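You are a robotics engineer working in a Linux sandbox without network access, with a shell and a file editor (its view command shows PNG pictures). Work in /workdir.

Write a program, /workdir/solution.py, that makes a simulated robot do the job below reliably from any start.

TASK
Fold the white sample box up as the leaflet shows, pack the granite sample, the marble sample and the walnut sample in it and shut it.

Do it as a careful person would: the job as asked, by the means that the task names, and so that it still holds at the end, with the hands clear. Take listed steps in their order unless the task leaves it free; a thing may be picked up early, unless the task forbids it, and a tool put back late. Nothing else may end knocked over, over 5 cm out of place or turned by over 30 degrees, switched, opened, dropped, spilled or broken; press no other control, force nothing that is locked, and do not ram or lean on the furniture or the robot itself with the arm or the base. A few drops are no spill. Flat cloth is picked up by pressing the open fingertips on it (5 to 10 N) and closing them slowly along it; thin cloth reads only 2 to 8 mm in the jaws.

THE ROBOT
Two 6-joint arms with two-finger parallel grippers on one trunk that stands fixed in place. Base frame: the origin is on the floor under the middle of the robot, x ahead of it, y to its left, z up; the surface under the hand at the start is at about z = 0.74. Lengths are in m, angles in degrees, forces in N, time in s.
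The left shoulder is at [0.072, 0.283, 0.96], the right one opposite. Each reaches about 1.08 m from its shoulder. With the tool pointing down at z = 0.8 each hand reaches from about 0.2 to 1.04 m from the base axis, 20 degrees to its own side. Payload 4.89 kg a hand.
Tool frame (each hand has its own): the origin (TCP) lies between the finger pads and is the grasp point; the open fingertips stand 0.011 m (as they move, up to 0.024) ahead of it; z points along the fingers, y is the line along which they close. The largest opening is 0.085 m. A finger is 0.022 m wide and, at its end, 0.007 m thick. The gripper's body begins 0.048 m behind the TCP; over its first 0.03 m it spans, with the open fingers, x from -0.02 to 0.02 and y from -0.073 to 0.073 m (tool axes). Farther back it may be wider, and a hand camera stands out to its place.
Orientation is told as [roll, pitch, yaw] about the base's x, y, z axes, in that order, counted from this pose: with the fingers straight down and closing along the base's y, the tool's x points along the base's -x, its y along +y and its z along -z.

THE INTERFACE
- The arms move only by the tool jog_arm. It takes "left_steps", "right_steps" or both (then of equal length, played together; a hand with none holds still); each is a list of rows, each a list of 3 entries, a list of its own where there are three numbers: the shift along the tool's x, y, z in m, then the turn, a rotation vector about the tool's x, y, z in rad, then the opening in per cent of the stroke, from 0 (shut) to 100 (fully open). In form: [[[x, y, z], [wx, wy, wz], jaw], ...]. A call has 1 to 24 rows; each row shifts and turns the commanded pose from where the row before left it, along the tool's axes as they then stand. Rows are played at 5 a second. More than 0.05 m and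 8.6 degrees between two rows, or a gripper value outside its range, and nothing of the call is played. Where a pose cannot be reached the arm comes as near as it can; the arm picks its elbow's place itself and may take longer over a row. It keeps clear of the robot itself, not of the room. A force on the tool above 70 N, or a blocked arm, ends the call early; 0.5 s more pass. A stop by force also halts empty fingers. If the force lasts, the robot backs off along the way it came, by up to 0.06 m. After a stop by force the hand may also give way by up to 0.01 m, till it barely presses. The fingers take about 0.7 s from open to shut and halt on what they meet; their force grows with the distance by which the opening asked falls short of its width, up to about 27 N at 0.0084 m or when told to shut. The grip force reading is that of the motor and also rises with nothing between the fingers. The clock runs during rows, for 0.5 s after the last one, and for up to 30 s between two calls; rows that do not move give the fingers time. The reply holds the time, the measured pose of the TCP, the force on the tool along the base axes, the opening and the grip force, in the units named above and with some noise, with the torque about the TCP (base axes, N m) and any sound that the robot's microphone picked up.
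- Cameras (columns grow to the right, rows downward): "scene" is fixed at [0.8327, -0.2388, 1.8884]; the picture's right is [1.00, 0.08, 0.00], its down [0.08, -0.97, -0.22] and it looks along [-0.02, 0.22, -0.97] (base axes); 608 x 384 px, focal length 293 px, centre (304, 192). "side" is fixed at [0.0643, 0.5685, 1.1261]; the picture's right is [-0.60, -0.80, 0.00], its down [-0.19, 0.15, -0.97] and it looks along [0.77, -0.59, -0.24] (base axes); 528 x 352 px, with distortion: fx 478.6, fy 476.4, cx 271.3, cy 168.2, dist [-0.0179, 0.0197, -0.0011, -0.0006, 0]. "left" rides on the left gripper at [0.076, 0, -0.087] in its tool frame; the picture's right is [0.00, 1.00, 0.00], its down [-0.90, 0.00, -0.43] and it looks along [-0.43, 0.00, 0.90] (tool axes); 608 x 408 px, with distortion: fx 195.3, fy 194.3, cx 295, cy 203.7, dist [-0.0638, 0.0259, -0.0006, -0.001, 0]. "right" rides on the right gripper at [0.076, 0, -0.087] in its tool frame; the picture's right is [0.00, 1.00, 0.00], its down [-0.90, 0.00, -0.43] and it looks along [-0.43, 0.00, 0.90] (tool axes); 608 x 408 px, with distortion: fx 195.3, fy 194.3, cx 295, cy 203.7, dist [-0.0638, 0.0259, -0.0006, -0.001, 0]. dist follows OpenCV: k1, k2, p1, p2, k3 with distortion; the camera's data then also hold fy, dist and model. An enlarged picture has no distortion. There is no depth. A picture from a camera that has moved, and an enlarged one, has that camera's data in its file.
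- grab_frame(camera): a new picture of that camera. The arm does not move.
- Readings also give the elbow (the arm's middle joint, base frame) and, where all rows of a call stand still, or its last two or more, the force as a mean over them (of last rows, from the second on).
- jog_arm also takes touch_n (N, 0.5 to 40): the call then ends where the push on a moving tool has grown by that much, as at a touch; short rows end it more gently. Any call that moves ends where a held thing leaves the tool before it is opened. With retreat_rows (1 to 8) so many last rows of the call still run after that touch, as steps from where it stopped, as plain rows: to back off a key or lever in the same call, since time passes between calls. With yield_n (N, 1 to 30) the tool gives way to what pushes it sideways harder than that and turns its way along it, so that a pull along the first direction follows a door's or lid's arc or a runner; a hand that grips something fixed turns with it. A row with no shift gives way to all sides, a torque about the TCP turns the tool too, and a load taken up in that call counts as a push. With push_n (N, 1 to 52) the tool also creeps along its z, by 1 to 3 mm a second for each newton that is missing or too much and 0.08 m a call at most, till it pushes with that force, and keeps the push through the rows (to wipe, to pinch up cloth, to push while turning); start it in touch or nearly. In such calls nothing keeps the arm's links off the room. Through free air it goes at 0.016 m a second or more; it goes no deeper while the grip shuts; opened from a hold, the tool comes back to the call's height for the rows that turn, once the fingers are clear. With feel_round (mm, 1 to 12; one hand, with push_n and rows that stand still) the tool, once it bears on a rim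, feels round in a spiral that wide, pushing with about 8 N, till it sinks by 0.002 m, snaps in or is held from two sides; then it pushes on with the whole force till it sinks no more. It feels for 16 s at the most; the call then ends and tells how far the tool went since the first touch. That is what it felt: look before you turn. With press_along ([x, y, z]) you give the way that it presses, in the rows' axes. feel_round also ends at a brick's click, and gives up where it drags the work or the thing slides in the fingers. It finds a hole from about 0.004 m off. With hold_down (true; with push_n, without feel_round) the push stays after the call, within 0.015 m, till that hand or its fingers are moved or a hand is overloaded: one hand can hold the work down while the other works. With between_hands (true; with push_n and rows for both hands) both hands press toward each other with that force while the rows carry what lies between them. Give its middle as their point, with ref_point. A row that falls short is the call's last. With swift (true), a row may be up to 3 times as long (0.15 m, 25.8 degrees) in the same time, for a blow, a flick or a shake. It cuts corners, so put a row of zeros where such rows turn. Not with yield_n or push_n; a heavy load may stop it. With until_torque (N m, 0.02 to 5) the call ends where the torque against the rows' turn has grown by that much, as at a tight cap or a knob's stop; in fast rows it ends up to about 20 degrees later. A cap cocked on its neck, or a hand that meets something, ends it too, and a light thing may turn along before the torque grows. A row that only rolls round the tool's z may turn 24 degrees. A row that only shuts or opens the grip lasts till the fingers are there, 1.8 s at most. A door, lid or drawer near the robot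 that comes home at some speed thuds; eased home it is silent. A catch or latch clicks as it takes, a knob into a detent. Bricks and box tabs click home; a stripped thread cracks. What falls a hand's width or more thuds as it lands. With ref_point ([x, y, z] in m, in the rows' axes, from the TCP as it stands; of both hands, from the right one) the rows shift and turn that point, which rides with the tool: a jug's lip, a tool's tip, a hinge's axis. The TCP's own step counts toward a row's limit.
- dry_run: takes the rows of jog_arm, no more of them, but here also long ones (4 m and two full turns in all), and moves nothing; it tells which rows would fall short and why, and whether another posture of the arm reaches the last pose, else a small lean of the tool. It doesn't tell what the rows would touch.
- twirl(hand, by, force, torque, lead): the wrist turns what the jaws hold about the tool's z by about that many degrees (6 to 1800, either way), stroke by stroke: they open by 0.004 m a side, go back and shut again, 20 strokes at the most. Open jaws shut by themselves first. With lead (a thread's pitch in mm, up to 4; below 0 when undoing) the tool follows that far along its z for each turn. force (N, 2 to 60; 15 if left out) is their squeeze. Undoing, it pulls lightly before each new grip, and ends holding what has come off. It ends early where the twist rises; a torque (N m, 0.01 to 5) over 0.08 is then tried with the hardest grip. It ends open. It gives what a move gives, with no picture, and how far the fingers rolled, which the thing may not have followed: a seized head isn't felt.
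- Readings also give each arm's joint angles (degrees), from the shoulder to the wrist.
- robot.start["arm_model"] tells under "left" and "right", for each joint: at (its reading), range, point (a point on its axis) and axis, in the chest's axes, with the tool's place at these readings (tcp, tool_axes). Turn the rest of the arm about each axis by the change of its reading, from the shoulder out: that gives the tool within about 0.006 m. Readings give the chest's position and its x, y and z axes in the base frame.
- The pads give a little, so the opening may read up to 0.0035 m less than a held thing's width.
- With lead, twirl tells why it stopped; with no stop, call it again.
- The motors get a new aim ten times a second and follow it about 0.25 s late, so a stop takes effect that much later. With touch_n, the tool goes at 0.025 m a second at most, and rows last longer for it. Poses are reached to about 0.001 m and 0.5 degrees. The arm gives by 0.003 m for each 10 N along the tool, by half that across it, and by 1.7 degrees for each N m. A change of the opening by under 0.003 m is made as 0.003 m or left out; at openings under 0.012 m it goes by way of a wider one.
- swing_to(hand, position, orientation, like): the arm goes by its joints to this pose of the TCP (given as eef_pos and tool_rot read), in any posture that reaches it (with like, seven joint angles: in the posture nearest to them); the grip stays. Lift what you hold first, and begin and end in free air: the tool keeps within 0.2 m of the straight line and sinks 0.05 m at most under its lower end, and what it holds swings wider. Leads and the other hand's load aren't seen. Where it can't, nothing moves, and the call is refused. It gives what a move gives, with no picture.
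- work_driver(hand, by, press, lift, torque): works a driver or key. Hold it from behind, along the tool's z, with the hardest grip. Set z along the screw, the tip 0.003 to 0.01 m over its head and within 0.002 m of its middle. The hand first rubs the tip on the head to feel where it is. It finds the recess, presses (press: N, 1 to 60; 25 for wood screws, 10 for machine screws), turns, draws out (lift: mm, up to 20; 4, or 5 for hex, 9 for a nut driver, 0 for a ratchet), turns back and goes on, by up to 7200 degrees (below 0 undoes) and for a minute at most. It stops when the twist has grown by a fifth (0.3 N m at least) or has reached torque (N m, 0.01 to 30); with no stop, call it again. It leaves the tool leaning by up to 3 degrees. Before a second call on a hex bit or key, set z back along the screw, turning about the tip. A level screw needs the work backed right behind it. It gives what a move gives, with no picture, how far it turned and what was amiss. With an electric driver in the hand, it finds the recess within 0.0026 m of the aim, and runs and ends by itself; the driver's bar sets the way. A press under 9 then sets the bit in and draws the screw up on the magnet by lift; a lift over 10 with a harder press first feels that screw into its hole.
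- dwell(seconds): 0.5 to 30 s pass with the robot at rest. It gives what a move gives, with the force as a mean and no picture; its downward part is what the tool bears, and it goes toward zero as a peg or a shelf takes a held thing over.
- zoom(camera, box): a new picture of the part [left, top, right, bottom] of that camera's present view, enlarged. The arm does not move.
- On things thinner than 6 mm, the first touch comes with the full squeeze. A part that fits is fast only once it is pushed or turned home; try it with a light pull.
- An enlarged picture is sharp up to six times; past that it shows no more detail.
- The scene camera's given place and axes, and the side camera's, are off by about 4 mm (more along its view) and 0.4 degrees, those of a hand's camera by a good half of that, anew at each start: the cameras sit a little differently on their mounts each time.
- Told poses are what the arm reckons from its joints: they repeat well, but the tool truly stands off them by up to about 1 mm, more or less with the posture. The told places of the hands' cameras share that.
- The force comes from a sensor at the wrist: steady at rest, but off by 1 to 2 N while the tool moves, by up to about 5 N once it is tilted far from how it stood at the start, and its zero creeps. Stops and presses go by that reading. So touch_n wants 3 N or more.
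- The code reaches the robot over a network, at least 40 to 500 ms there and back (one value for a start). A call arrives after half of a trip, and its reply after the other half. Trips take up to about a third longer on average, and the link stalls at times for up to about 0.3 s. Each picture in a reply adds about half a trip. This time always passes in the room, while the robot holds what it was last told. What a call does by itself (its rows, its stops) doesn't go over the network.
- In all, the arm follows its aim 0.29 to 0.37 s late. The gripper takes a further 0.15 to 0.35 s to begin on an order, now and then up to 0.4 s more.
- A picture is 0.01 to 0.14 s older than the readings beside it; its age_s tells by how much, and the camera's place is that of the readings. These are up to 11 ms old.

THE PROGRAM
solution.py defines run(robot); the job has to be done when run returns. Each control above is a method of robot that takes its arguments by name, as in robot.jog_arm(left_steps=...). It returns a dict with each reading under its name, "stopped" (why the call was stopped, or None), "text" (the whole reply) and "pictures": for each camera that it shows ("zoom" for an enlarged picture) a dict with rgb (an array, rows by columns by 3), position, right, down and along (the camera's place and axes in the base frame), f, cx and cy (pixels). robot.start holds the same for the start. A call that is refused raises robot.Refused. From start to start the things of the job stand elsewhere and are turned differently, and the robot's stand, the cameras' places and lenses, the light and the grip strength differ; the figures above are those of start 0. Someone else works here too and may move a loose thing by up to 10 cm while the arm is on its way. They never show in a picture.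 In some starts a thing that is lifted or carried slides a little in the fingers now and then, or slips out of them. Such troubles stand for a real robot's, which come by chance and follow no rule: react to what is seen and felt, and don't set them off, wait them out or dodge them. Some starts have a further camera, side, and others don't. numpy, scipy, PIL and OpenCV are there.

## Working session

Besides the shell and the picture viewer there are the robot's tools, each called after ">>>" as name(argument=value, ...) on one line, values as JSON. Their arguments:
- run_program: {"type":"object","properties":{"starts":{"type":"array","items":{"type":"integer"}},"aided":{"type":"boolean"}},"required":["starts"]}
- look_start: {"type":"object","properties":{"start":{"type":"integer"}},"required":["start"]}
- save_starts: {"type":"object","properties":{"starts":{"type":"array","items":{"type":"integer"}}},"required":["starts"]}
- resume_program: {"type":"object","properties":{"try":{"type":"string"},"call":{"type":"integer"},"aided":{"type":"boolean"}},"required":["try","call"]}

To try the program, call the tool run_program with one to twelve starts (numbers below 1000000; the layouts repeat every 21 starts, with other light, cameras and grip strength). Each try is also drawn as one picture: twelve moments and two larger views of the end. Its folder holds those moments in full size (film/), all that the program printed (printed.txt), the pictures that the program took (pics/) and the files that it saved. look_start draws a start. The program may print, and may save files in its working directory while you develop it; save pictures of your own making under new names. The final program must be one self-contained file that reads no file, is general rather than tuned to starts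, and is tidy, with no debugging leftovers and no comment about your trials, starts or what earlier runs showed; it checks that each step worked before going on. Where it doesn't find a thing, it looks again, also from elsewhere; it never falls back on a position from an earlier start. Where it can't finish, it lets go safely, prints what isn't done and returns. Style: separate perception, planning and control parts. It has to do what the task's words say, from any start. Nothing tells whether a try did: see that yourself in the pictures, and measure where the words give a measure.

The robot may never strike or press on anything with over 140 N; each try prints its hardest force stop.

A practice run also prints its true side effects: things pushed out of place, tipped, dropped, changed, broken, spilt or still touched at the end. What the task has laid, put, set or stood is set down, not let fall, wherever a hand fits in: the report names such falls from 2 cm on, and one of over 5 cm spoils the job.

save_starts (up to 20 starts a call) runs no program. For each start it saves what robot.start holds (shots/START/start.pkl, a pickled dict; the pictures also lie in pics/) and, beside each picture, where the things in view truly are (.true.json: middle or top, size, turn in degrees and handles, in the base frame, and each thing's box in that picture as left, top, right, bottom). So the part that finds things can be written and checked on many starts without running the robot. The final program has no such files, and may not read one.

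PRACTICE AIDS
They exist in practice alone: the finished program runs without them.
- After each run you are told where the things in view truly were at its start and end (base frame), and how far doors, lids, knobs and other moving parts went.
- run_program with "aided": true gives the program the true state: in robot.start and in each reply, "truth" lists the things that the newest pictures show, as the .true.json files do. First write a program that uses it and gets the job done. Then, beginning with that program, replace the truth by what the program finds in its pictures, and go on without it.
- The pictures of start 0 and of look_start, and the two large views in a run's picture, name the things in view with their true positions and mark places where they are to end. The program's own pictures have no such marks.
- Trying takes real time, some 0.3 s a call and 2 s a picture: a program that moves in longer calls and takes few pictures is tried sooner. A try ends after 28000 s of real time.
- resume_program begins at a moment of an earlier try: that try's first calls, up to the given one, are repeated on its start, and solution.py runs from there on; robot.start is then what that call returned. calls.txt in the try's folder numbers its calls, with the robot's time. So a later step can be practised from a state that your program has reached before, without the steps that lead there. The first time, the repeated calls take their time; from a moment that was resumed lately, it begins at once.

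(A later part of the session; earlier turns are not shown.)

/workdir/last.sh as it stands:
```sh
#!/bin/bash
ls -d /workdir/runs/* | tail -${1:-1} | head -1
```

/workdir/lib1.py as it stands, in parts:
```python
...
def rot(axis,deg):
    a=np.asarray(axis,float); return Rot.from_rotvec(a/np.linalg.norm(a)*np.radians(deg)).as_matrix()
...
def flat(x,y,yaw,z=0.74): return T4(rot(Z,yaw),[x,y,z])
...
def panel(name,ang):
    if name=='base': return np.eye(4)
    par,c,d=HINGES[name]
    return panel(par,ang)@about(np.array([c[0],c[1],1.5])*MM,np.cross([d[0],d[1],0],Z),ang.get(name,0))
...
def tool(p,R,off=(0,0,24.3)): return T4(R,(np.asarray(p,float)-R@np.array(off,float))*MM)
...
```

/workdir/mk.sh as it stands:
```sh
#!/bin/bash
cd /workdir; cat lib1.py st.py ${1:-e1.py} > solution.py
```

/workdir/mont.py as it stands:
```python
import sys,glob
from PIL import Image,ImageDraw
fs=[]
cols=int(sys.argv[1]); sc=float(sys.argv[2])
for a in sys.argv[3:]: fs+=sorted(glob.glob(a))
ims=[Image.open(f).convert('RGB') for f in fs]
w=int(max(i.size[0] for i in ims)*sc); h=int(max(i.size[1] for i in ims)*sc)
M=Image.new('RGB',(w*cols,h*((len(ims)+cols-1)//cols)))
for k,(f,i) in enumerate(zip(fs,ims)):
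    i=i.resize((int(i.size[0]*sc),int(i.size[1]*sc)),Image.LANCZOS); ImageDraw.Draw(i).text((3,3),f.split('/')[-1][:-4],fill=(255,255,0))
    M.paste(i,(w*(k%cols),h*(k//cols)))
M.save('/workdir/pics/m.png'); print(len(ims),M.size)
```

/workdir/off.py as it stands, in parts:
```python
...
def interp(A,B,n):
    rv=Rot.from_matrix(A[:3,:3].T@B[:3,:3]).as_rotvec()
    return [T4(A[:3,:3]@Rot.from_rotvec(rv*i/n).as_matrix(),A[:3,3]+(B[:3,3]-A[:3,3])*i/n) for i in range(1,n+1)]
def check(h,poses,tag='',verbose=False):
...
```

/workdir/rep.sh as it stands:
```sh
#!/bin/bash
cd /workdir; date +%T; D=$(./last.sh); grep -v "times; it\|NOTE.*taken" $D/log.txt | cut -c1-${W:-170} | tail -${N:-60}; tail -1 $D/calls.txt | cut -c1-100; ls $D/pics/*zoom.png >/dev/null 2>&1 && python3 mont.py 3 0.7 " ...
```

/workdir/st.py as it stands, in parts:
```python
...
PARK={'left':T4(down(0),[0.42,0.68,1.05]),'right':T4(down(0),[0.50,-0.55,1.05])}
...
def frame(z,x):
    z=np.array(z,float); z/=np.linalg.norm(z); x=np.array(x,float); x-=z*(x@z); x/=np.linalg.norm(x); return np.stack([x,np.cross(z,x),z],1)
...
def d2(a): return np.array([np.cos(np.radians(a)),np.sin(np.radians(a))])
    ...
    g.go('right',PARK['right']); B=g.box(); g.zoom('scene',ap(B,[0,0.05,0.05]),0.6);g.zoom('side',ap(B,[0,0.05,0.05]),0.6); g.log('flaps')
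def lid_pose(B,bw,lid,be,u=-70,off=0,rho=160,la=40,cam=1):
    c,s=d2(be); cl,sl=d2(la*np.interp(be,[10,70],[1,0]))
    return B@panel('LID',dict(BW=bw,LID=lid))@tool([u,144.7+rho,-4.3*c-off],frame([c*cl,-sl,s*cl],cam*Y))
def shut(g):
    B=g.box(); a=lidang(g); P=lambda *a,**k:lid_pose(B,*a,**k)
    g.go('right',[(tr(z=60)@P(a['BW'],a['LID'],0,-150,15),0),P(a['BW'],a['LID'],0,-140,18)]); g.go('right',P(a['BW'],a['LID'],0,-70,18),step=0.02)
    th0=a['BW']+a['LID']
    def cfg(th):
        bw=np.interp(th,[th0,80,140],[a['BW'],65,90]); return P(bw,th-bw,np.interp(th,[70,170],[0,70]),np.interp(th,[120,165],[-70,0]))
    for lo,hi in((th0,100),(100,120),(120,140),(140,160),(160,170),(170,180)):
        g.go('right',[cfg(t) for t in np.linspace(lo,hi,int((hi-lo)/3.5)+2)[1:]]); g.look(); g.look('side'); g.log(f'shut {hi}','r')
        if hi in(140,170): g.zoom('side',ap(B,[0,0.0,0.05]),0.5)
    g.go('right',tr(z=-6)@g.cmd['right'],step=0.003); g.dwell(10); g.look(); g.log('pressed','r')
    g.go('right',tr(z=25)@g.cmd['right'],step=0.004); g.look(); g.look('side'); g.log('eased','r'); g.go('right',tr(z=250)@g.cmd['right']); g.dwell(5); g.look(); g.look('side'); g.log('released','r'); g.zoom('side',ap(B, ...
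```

```bash
cd /workdir; python3 - <<'E'
s=open('st.py').read()
a=s.index("def lid_pose("); b=s.index("def shut(")
s=s[:a]+'''def lid_pose(B,bw,lid,be,u=-70,off=0,rho=160,sg=1):
    c,s=d2(be); cl,sl=d2(np.interp(bw+lid,[35,75,110,170],[0,30,35,0]))
    R=frame([c*cl,-sl,s*cl],Y)@rot(Z,sg*np.interp(be,[20,70],[0,80]))
    return B@panel('LID',dict(BW=bw,LID=lid))@tool([u,144.7+rho,-4.3*abs(R[2,1])-11*abs(R[2,0])-off],R)
'''+s[b:]
open('st.py','w').write(s)
E
cat > /tmp/c.py <<'E'
exec(open('/workdir/off.py').read()); exec(open('/workdir/st.py').read())
B=flat(0.73,-0.18,90)
for sg in(1,-1):
  def cfg(th):
    bw=np.interp(th,[31,80,140],[28,65,90]); return lid_pose(B,bw,th-bw,np.interp(th,[70,170],[0,70]),np.interp(th,[120,165],[-70,0]),sg=sg)
  check('right',[PARK['right']]+[cfg(t) for t in (31,45,60,75,90,120,150,180)],verbose=sg==-1)
E
python3 /tmp/c.py
```

```text
 err 451 qmin [-33.  -6.  78.  70.  26. -59.] qmax [  1.  46. 130. 142.  90. 175.]
   0 [-33.  -6. 109. 103.  90. -33.] w1 [ 0.35 -0.6   1.29] w2 [ 0.42 -0.49  1.29]
   0 [-33.  35. 125.  70.  33. -59.] w1 [ 0.38 -0.62  0.94] w2 [ 0.45 -0.52  0.94]
   0 [-33.  25. 127.  73.  28. -35.] w1 [ 0.37 -0.61  1.  ] w2 [ 0.44 -0.5   1.  ]
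   0 [-30.  13. 130.  93.  26.   6.] w1 [ 0.35 -0.58  1.06] w2 [ 0.42 -0.47  1.06]
   0 [-25.  10. 126. 113.  31.  47.] w1 [ 0.38 -0.56  1.1 ] w2 [ 0.43 -0.44  1.1 ]
   0 [-21.  13. 121. 122.  33.  76.] w1 [ 0.41 -0.55  1.1 ] w2 [ 0.46 -0.43  1.1 ]
   0 [-15.  23. 106. 128.  42.  99.] w1 [ 0.52 -0.54  1.11] w2 [ 0.55 -0.41  1.11]
   0 [ -6.  33.  97. 142.  55. 108.] w1 [ 0.59 -0.47  1.06] w2 [ 0.6  -0.34  1.06]
   0 [  1.  46.  78. 124.  70. 101.] w1 [ 0.69 -0.4   1.04] w2 [ 0.69 -0.27  1.04]
 err 0 qmin [-33.  -6.  78.  70.  26. -59.] qmax [  1.  46. 130. 142.  90. 108.]
```

```bash
cd /workdir; sed -i 's/rho=160,sg=1/rho=160,sg=-1/' st.py; ./mk.sh
```

```text
(no output)
```

>>> resume_program(try="runs/024_start9", call=253, aided=true)

```text
start 9: the program crashed; ended at 476 s after 3 calls; force stops 0; side effects: none; picture: runs/025_start9/film.png
truly, at the start (base frame, m): white sample box middle [0.778, -0.201, 0.741], turned 178.0 degrees; granite sample middle [0.66, 0.168, 0.75], turned -73.0 degrees; white sample box inside top [0.778, -0.202, 0.743], turned 178.0 degrees; marble sample middle [0.778, 0.126, 0.75], turned 118.0 degrees; walnut sample middle [0.931, 0.078, 0.75], turned 153.0 degrees; white sample box right back ear middle [0.655, -0.318, 0.741], turned to 0.0 degrees (shut 90.0, open 0.0); white sample box right side middle [0.66, -0.196, 0.741], turned to 0.0 degrees (shut 90.0, open 0.0); white sample box back wall middle [0.773, -0.324, 0.741], turned to -0.0 degrees (shut 90.0, open 0.0); white sample box right lid wing middle [0.659, -0.44, 0.741], turned to 0.0 degrees (shut 90.0, open 0.0); white sample box right front ear middle [0.665, -0.071, 0.741], turned to 0.0 degrees (shut 90.0, open 0.0); white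 sample box lid middle [0.768, -0.442, 0.741], turned to 0.0 degrees (shut 90.0, open 0.0); white sample box front wall middle [0.783, -0.078, 0.741], turned to -0.0 degrees (shut 90.0, open 0.0); white sample box wall top middle [0.784, -0.053, 0.741], turned to 0.0 degrees (shut 90.0, open 0.0); white sample box left back ear middle [0.89, -0.328, 0.741], turned to 0.0 degrees (shut 90.0, open 0.0); white sample box left side middle [0.896, -0.206, 0.741], turned to 0.0 degrees (shut 90.0, open 0.0); white sample box inner wall middle [0.785, -0.028, 0.741], turned to 0.0 degrees (shut 90.0, open 0.0)
truly, at the end (base frame, m): white sample box middle [0.731, -0.18, 0.741], turned 90.0 degrees; granite sample middle [0.763, -0.215, 0.753], turned -91.0 degrees; white sample box inside top [0.729, -0.18, 0.743], turned 90.0 degrees; marble sample middle [0.76, -0.151, 0.753], turned 90.0 degrees; walnut sample middle [0.681, -0.181, 0.753], turned 180.0 degrees; white sample box left lid wing middle [0.515, -0.273, 0.829], turned to 86.7 degrees (shut 90.0, open 0.0); white sample box lid flap middle [0.436, -0.179, 0.878], turned to 88.9 degrees (shut 90.0, open 0.0); white sample box left back ear middle [0.63, -0.252, 0.763], turned to 85.8 degrees (shut 90.0, open 0.0); white sample box lid middle [0.509, -0.18, 0.813], turned to 3.2 degrees (shut 90.0, open 0.0)
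truly, parts that move: white sample box right back ear turns from 90 (shut) to 0 (open) degrees: 0 at the start, 0 to 86 on the way, 85.9 at the end; white sample box right side turns from 90 (shut) to 0 (open) degrees: 0 at the start, 0 to 89.6 on the way, 89.6 at the end; white sample box back wall turns from 90 (shut) to 0 (open) degrees: -0 at the start, -0 to 35.6 on the way, 28.5 at the end; white sample box right lid wing turns from 90 (shut) to 0 (open) degrees: 0 at the start, 0 to 146.8 on the way, 86.8 at the end; white sample box right front ear turns from 90 (shut) to 0 (open) degrees: 0 at the start, 0 to 0 on the way, 0 at the end; white sample box lid turns from 90 (shut) to 0 (open) degrees: 0 at the start, -2.1 to 16.4 on the way, 3.2 at the end; white sample box front wall turns from 90 (shut) to 0 (open) degrees: -0 at the start, -0 to -0 on the way, -0 at the end; white sample box wall top turns from 90 (shut) to 0 (open) degrees: 0 at the start, 0 to 82.5 on the way, 82.5 at the end
Traceback (most recent call last):
  File "solution.py", line 300, in run
    try: shut(g)
         ~~~~^^^
  File "solution.py", line 288, in shut
    B=g.box(); a=lidang(g); P=lambda *a,**k:lid_pose(B,*a,**k)
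                 ~~~~~~^^^
  File "solution.py", line 277, in lidang
    g.look('scene'); g.look('side'); a=g.ang(); return {k:a[k] for k in('BW','LID')}
                                                          ~^^^
KeyError: 'BW'
```

```bash
/workdir/rep.sh
```

```text
22:12:34
256 475.7 s grab_frame
```

View /workdir/pics/m.png

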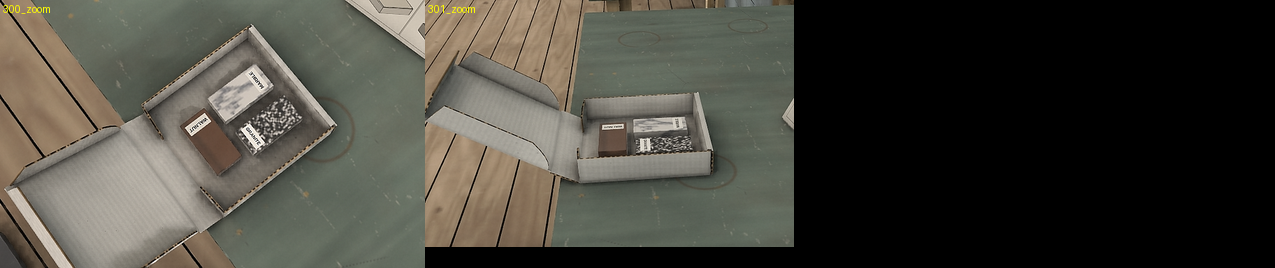

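```bash
cd /workdir; sed -i "s/return {k:a\[k\] for k in('BW','LID')}/return {k:a.get(k,d) for k,d in(('BW',29),('LID',0))}/" st.py; ./mk.sh
```

```text
(no output)
```

>>> resume_program(try="runs/024_start9", call=253, aided=true)

```text
start 9: the program ran to its end; ended at 497 s after 27 calls; force stops 1, the hardest at 70 N; side effects: sample box lid is still touched; picture: runs/026_start9/film.png
truly, at the start (base frame, m): white sample box middle [0.778, -0.201, 0.741], turned 178.0 degrees; granite sample middle [0.66, 0.168, 0.75], turned -73.0 degrees; white sample box inside top [0.778, -0.202, 0.743], turned 178.0 degrees; marble sample middle [0.778, 0.126, 0.75], turned 118.0 degrees; walnut sample middle [0.931, 0.078, 0.75], turned 153.0 degrees; white sample box right back ear middle [0.655, -0.318, 0.741], turned to 0.0 degrees (shut 90.0, open 0.0); white sample box right side middle [0.66, -0.196, 0.741], turned to 0.0 degrees (shut 90.0, open 0.0); white sample box back wall middle [0.773, -0.324, 0.741], turned to -0.0 degrees (shut 90.0, open 0.0); white sample box right lid wing middle [0.659, -0.44, 0.741], turned to 0.0 degrees (shut 90.0, open 0.0); white sample box right front ear middle [0.665, -0.071, 0.741], turned to 0.0 degrees (shut 90.0, open 0.0); white sample box lid middle [0.768, -0.442, 0.741], turned to 0.0 degrees (shut 90.0, open 0.0); white sample box front wall middle [0.783, -0.078, 0.741], turned to -0.0 degrees (shut 90.0, open 0.0); white sample box wall top middle [0.784, -0.053, 0.741], turned to 0.0 degrees (shut 90.0, open 0.0); white sample box left back ear middle [0.89, -0.328, 0.741], turned to 0.0 degrees (shut 90.0, open 0.0); white sample box left side middle [0.896, -0.206, 0.741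], turned to 0.0 degrees (shut 90.0, open 0.0); white sample box inner wall middle [0.785, -0.028, 0.741], turned to 0.0 degrees (shut 90.0, open 0.0)
truly, at the end (base frame, m): white sample box middle [0.734, -0.181, 0.741], turned 90.0 degrees; granite sample middle [0.766, -0.215, 0.753], turned -91.0 degrees; marble sample middle [0.763, -0.151, 0.753], turned 90.0 degrees; white sample box lid flap middle [0.826, -0.181, 0.803], turned to 89.3 degrees (shut 90.0, open 0.0); white sample box wall top middle [0.832, -0.181, 0.784], turned to 95.1 degrees (shut 90.0, open 0.0); white sample box lid middle [0.728, -0.181, 0.802], turned to 78.8 degrees (shut 90.0, open 0.0); white sample box inner wall middle [0.829, -0.181, 0.763], turned to 84.0 degrees (shut 90.0, open 0.0); white sample box front wall middle [0.836, -0.181, 0.763], turned to 89.3 degrees (shut 90.0, open 0.0); white sample box left lid wing middle [0.733, -0.273, 0.786], turned to 87.5 degrees (shut 90.0, open 0.0); white sample box right lid wing middle [0.734, -0.088, 0.786], turned to 87.4 degrees (shut 90.0, open 0.0); white sample box left side middle [0.733, -0.277, 0.763], turned to 89.9 degrees (shut 90.0, open 0.0); white sample box right side middle [0.734, -0.084, 0.763], turned to 89.7 degrees (shut 90.0, open 0.0); white sample box back wall middle [0.632, -0.18, 0.763], turned to 90.7 degrees (shut 90.0, open 0.0); white sample box left back ear middle [0.637, -0.252, 0.763], turned to 93.9 degrees (shut 90.0, open 0.0); leaflet middle [1.12, -0.305, 0.873], turned -78.0 degrees
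truly, parts that move: white sample box right back ear turns from 90 (shut) to 0 (open) degrees: 0 at the start, 0 to 90.1 on the way, 90.1 at the end; white sample box right side turns from 90 (shut) to 0 (open) degrees: 0 at the start, 0 to 89.7 on the way, 89.7 at the end; white sample box back wall turns from 90 (shut) to 0 (open) degrees: -0 at the start, -0 to 90.7 on the way, 90.7 at the end; white sample box right lid wing turns from 90 (shut) to 0 (open) degrees: 0 at the start, 0 to 87.4 on the way, 87.4 at the end; white sample box right front ear turns from 90 (shut) to 0 (open) degrees: 0 at the start, 0 to 0 on the way, 0 at the end; white sample box lid turns from 90 (shut) to 0 (open) degrees: 0 at the start, 0 to 78.9 on the way, 78.8 at the end; white sample box front wall turns from 90 (shut) to 0 (open) degrees: -0 at the start, -0 to 89.4 on the way, 89.3 at the end; white sample box wall top turns from 90 (shut) to 0 (open) degrees: 0 at the start, 0 to 95.2 on the way, 95.1 at the end
```

```bash
/workdir/rep.sh
```

```text
22:14:23
shut 100 t=485.5 |r e=[ 2. -0. -0.] F=[-1.3 -0.7 -1. ] w=0.0/35  | [0.731, -0.18, 0.741] y90.0 t0 RS=90 LS=90 RBE=89 LBE=89 WT=82 IW=96 BW=87 LID=12 FL=89 RW=87 LW=87
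shut 120 t=487.6 |r e=[ 2. -0.  0.] F=[-1.1 -0.8 -0.6] w=0.0/35  | [0.731, -0.18, 0.741] y90.0 t0 FW=89 BW=91 LID=29
shut 140 t=489.7 |r e=[ 2. -1.  1.] F=[-0.7 -1.2  0.1] w=0.0/35  | [0.731, -0.18, 0.741] y90.0 t0 LID=50
shut 160 t=492.0 |r e=[ 2. -1.  1.] F=[ 0.  -1.2  0.2] w=0.0/35  | [0.731, -0.18, 0.741] y90.0 t0 LID=69
shut 170 t=493.5 |r e=[ 2. -1.  2.] F=[-2.4 -0.5  3.2] w=0.0/33  | [0.731, -0.18, 0.741] y90.0 t0 LID=78
shut 180 t=495.1 |r e=[ 2. -1. 27.] F=[-17.   -0.4  54.7] w=0.0/33  | [0.733, -0.18, 0.741] y90.0 t0 LBE=91 WT=95 IW=84
   NOTE 496.6 stopped in row 2 (right hand): the force on the tool passed its limit at 70 N (the readings are from after the stop); the commanded pose is now the measured
ABORT stopped in row 2 (right hand): the force on the tool passed its limit at 70 N (the readings are from after the stop); the commanded pose is now the measured one
abort t=496.6 |l e=[-0.  0.  0.] F=[ 0.  -0.6 -0.2] w=52.4/0 |r e=[0. 0. 0.] F=[-2.4 -1.7  6.1] w=0.0/35  | [0.734, -0.181, 0.741] y90.0 t0 LBE=94
280 496.7 s grab_frame
2 (1107, 247)
```

View /workdir/pics/m.png

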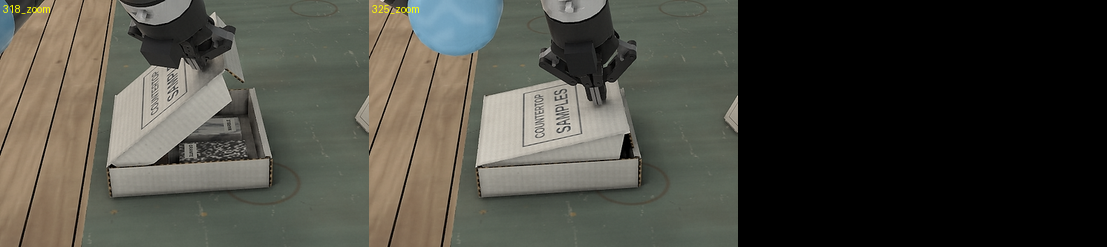

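```bash
cd /workdir; ls; cat lib1.py
```

```text
box.py
e1.py
e2.py
geo.py
kin.py
last.sh
lib0.py
lib1.py
mk.sh
mont.py
off.py
pics
rep.sh
runs
shots
solution.py
st.py
start0
t_lid.py
import numpy as np, json, math, time, re
from scipy.spatial.transform import Rotation as Rot
from PIL import Image
np.set_printoptions(precision=4,suppress=True,linewidth=200)
_LOG=open('log.txt','w'); _print=print
def print(*a,**k):
    _print(*a,**k,file=_LOG); _LOG.flush()
R0=np.diag([-1.,1.,-1.]); X,Y,Z=np.eye(3); MM=0.001; TIP=0.0243
inv=np.linalg.inv
def toR(rpy): return Rot.from_euler('xyz',rpy,degrees=True).as_matrix()@R0
def toRPY(R): return Rot.from_matrix(R@R0.T).as_euler('xyz',degrees=True)
def rot(axis,deg):
    a=np.asarray(axis,float); return Rot.from_rotvec(a/np.linalg.norm(a)*np.radians(deg)).as_matrix()
def T4(R=np.eye(3),p=np.zeros(3)):
    T=np.eye(4); T[:3,:3]=R; T[:3,3]=p; return T
def tr(x=0,y=0,z=0): return T4(p=np.array([x,y,z])*MM)
def about(p,axis,deg):
    R=rot(axis,deg); return T4(R,np.asarray(p)-R@p)
def flat(x,y,yaw,z=0.74): return T4(rot(Z,yaw),[x,y,z])
def ap(T,p): return np.asarray(p,float)@T[:3,:3].T+T[:3,3]
def proj(p,P):
    d=np.asarray(P,float)-np.array(p['position'])
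    x=d@np.array(p['right']); y=d@np.array(p['down']); z=d@np.array(p['along'])
    x=x/z;y=y/z
    if p.get('dist') is not None:
        k1,k2,p1,p2,k3=p['dist']; r2=x*x+y*y; s=1+k1*r2+k2*r2**2+k3*r2**3
        x,y=x*s+2*p1*x*y+p2*(r2+2*x*x),y*s+p1*(r2+2*y*y)+2*p2*x*y
    return np.stack([p['f']*x+p['cx'],p.get('fy',p['f'])*y+p['cy']],-1)
SHORT={'right side':'RS','left side':'LS','right front ear':'RFE','left front ear':'LFE','right back ear':'RBE','left back ear':'LBE','front wall':'FW','wall top':'WT','inner wall':'IW','back wall':'BW','lid':'LID','right lid wing':'RW','left lid wing':'LW','lid flap':'FL'}
HINGES={'RS':('base',(96.5,0),(1,0)),'LS':('base',(-96.5,0),(-1,0)),
 'RFE':('RS',(119,-98),(0,-1)),'LFE':('LS',(-119,-98),(0,-1)),'RBE':('RS',(119,98.3),(0,1)),'LBE':('LS',(-119,98.3),(0,1)),
 'FW':('base',(0,-101.6),(0,-1)),'WT':('FW',(0,-144.6),(0,-1)),'IW':('WT',(0,-151.4),(0,-1)),
 'BW':('base',(0,101.6),(0,1)),'LID':('BW',(0,144.7),(0,1)),'FL':('LID',(0,337.7),(0,1)),'RW':('LID',(92,241),(1,0)),'LW':('LID',(-92,241),(-1,0))}
def panel(name,ang):
    if name=='base': return np.eye(4)
    par,c,d=HINGES[name]
    return panel(par,ang)@about(np.array([c[0],c[1],1.5])*MM,np.cross([d[0],d[1],0],Z),ang.get(name,0))
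def pinch(name,ang,along,gap,flip=1,lean=0):
    par,c,d=HINGES[name]; d=np.array([d[0],d[1],0.]); e=np.abs(np.cross(d,Z))
    tip=(np.array([c[0],c[1],1.5])+d*gap+e*along)*MM
    x=flip*e; z=-d; R=np.stack([x,np.cross(z,x),z],1)@rot(Y,lean)
    return panel(name,ang)@T4(R,tip-R@Z*TIP)
def down(yaw=0): return rot(Z,yaw)@R0
def tool(p,R,off=(0,0,24.3)): return T4(R,(np.asarray(p,float)-R@np.array(off,float))*MM)
class Arm:
    def __init__(s,start,h):
        m=start['arm_model'][h]; s.idx=[0,1,3,4,5,6]
        C=np.array(start['chest axes']).T; c=np.array(start['chest position'])
        s.q0=np.array(m['at'])[s.idx]; s.rng=np.array(m['range'])[s.idx]
        s.P=np.array(m['point'])[s.idx]@C.T+c; s.A=np.array(m['axis'])[s.idx]@C.T; s.A/=np.linalg.norm(s.A,axis=1)[:,None]
        s.p0=C@np.array(m['tcp'])+c; s.R0=Rot.from_matrix(C@np.array(m['tool_axes']).T).as_matrix()
    def fk(s,q):
        R=np.eye(3); t=np.zeros(3); P=[]; A=[]
        Rs=Rot.from_rotvec(s.A*np.radians(q-s.q0)[:,None]).as_matrix()
        for i in range(6):
            P.append(R@s.P[i]+t); A.append(R@s.A[i])
            t=t+R@(s.P[i]-Rs[i]@s.P[i]); R=R@Rs[i]
        return R@s.p0+t,R@s.R0,np.array(P),np.array(A)
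    def ik(s,T,q,it=40):
        q=np.array(q,float); p,R=T[:3,3],T[:3,:3]
        for _ in range(it):
            p1,R1,P,A=s.fk(q)
            e=np.r_[p-p1,0.3*Rot.from_matrix(R@R1.T).as_rotvec()]
            if np.linalg.norm(e)<1e-4: break
            J=np.vstack([np.cross(A,p1-P).T,0.3*A.T])
            d=np.degrees(np.linalg.solve(J.T@J+1e-4*np.eye(6),J.T@e)); d*=min(1,20/np.abs(d).max())
            q=np.clip(q+d,s.rng[:,0],s.rng[:,1])
        return q,np.linalg.norm(e)
class Abort(Exception): pass
class Rig:
    def __init__(s,robot):
        s.r=robot; s.last=robot.start; s.cmd={}; s.jaw={}; s.T={}; s.cams=dict(robot.start.get('pictures',{}))
        for h in ('left','right'):
            s.sync(h); w=s.last[h+'_gripper_width']; s.jaw[h]=0. if w<0.012 and s.last[h+'_grip_force']>8 else float(np.clip(w/0.085*100,0,100))
        s.take(robot.start)
    def take(s,r):
        if 'left_eef_pos' in r:
            s.last=r
            for l in r['text'].split('\n'):
                if not l.startswith(('time','left_','right_','chest','left joints allow','right joints allow')) and 'as much as was asked' not in l and 'so far' not in l: print('   NOTE',r['time'],l[:200])
        for t in r.get('truth') or []:
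            n=t['name'].replace('white sample box ',''); s.T[SHORT.get(n,n)]=t
        return r
    def pose(s,h): return T4(toR(s.last[h+'_tool_rot']),s.last[h+'_eef_pos'])
    def F(s,h): return np.array(s.last[h+'_contact_force'])
    def sync(s,h): s.cmd[h]=s.pose(h)
    def box(s):
        s.look('scene'); b=s.T['white sample box']
        return flat(b['centre'][0],b['centre'][1],b['yaw'])
    def ang(s): return {k:s.T[k]['now'] for k in HINGES if k in s.T}
    def angles(s):
        b=s.T.get('white sample box',{})
        return f"{b.get('centre')} y{b.get('yaw')} t{b.get('tilt')} "+s.changed()
    def changed(s):
        a=s.ang(); p=s.__dict__.setdefault('shown',{}); c={k:v for k,v in a.items() if abs(v-p.get(k,0))>0.9}; p.update(c)
        return ' '.join(f"{k}={v:.0f}" for k,v in c.items())
    def path(s,h,wps,step,turn):
        T=s.cmd[h]; out=[]; j=s.jaw[h]
        if isinstance(wps,np.ndarray): wps=[wps]
        for w in wps:
            if isinstance(w,tuple): w,j=w
            rv=Rot.from_matrix(T[:3,:3].T@w[:3,:3]).as_rotvec(); d=w[:3,3]-T[:3,3]
            n=max(1,math.ceil(np.linalg.norm(d)/step-1e-6),math.ceil(np.degrees(np.linalg.norm(rv))/turn-1e-6))
            for i in range(1,n+1): out.append((T4(T[:3,:3]@Rot.from_rotvec(rv*i/n).as_matrix(),T[:3,3]+d*i/n),j))
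            T=w
        return out
    def move(s,left=None,right=None,step=0.04,turn=8.0,**kw):
        P={h:s.path(h,w,step,turn) for h,w in (('left',left),('right',right)) if w is not None}
        n=max(len(v) for v in P.values())
        for v in P.values(): v+=[v[-1]]*(n-len(v))
        a=0; again=0
        while a<n:
            args={}
            for h,v in P.items():
                T=s.cmd[h]; rows=[]
                for Q,j in v[a:a+24]:
                    D=inv(T)@Q; rows.append([D[:3,3].tolist(),Rot.from_matrix(D[:3,:3]).as_rotvec().tolist(),float(j)]); T=Q; s.jaw[h]=j
                s.cmd[h]=T; args[h+'_steps']=rows
            r=s.take(s.r.jog_arm(**args,**kw))
            short='out of reach' in r['text'] or 'would meet' in r['text']
            if r['stopped'] or short or 'push_n' in kw:
                for h in P: s.sync(h)
            if short: raise Abort('short')
            if r['stopped'] and 'left the tool' in r['text']:
                m=re.search(r'stopped in row (\d+)',r['text']); again+=1
                if again>12: raise Abort('left')
                a+=(int(m.group(1))-1) if m else len(rows)-1
                continue
            if r['stopped']:
                if 'touch_n' in kw: break
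                raise Abort(r['stopped'])
            a+=24
        return r
    def dry(s,h,poses):
        T=s.cmd[h]; rows=[]
        for Q in poses:
            D=inv(T)@Q; rows.append([D[:3,3].tolist(),Rot.from_matrix(D[:3,:3]).as_rotvec().tolist(),50.]); T=Q
        return s.r.dry_run(**{h+'_steps':rows})['text']
    def go(s,h,w,**kw): return s.move(**{h:w},**kw)
    def grip(s,h,j): return s.go(h,[(s.cmd[h],j)]*2)
    def press(s,h,T,n=20):
        s.go(h,[tr(z=40)@T,tr(z=8)@T]); s.go(h,tr(z=-12)@T,step=0.003,touch_n=5)
        s.go(h,tr(z=-n/2.2)@s.cmd[h],step=0.004)
    def dwell(s,t): return s.take(s.r.dwell(seconds=t))
    def look(s,cam='scene'):
        r=s.take(s.r.grab_frame(camera=cam)); s.cams[cam]=r['pictures'][cam]; return s.cams[cam]
    def zoom(s,cam,P,size):
        if cam not in s.cams or cam in('left','right'): s.look(cam)
        c=s.cams[cam]; u,v=proj(c,P); d=np.linalg.norm(np.array(P)-c['position']); w=size/d*c['f']/2
        H,W=c['rgb'].shape[:2]; hh=w*H/W
        u=np.clip(u,w,W-w); v=np.clip(v,hh,H-hh)
        r=s.take(s.r.zoom(camera=cam,box=[int(max(0,u-w)),int(max(0,v-hh)),int(min(W,u+w)),int(min(H,v+hh))])); return r['pictures']['zoom']
    def log(s,tag,hs='lr'):
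        t=f"{tag} t={s.last['time']} "
        for h in ('left','right'):
            if h[0] in hs:
                e=(s.pose(h)[:3,3]-s.cmd[h][:3,3])*1000
                t+=f"|{h[0]} e={np.round(e,0)} F={np.round(s.F(h),1)} w={s.last[h+'_gripper_width']*1000:.1f}/{s.last[h+'_grip_force']:.0f} "
        print(t,'|',s.angles())
```

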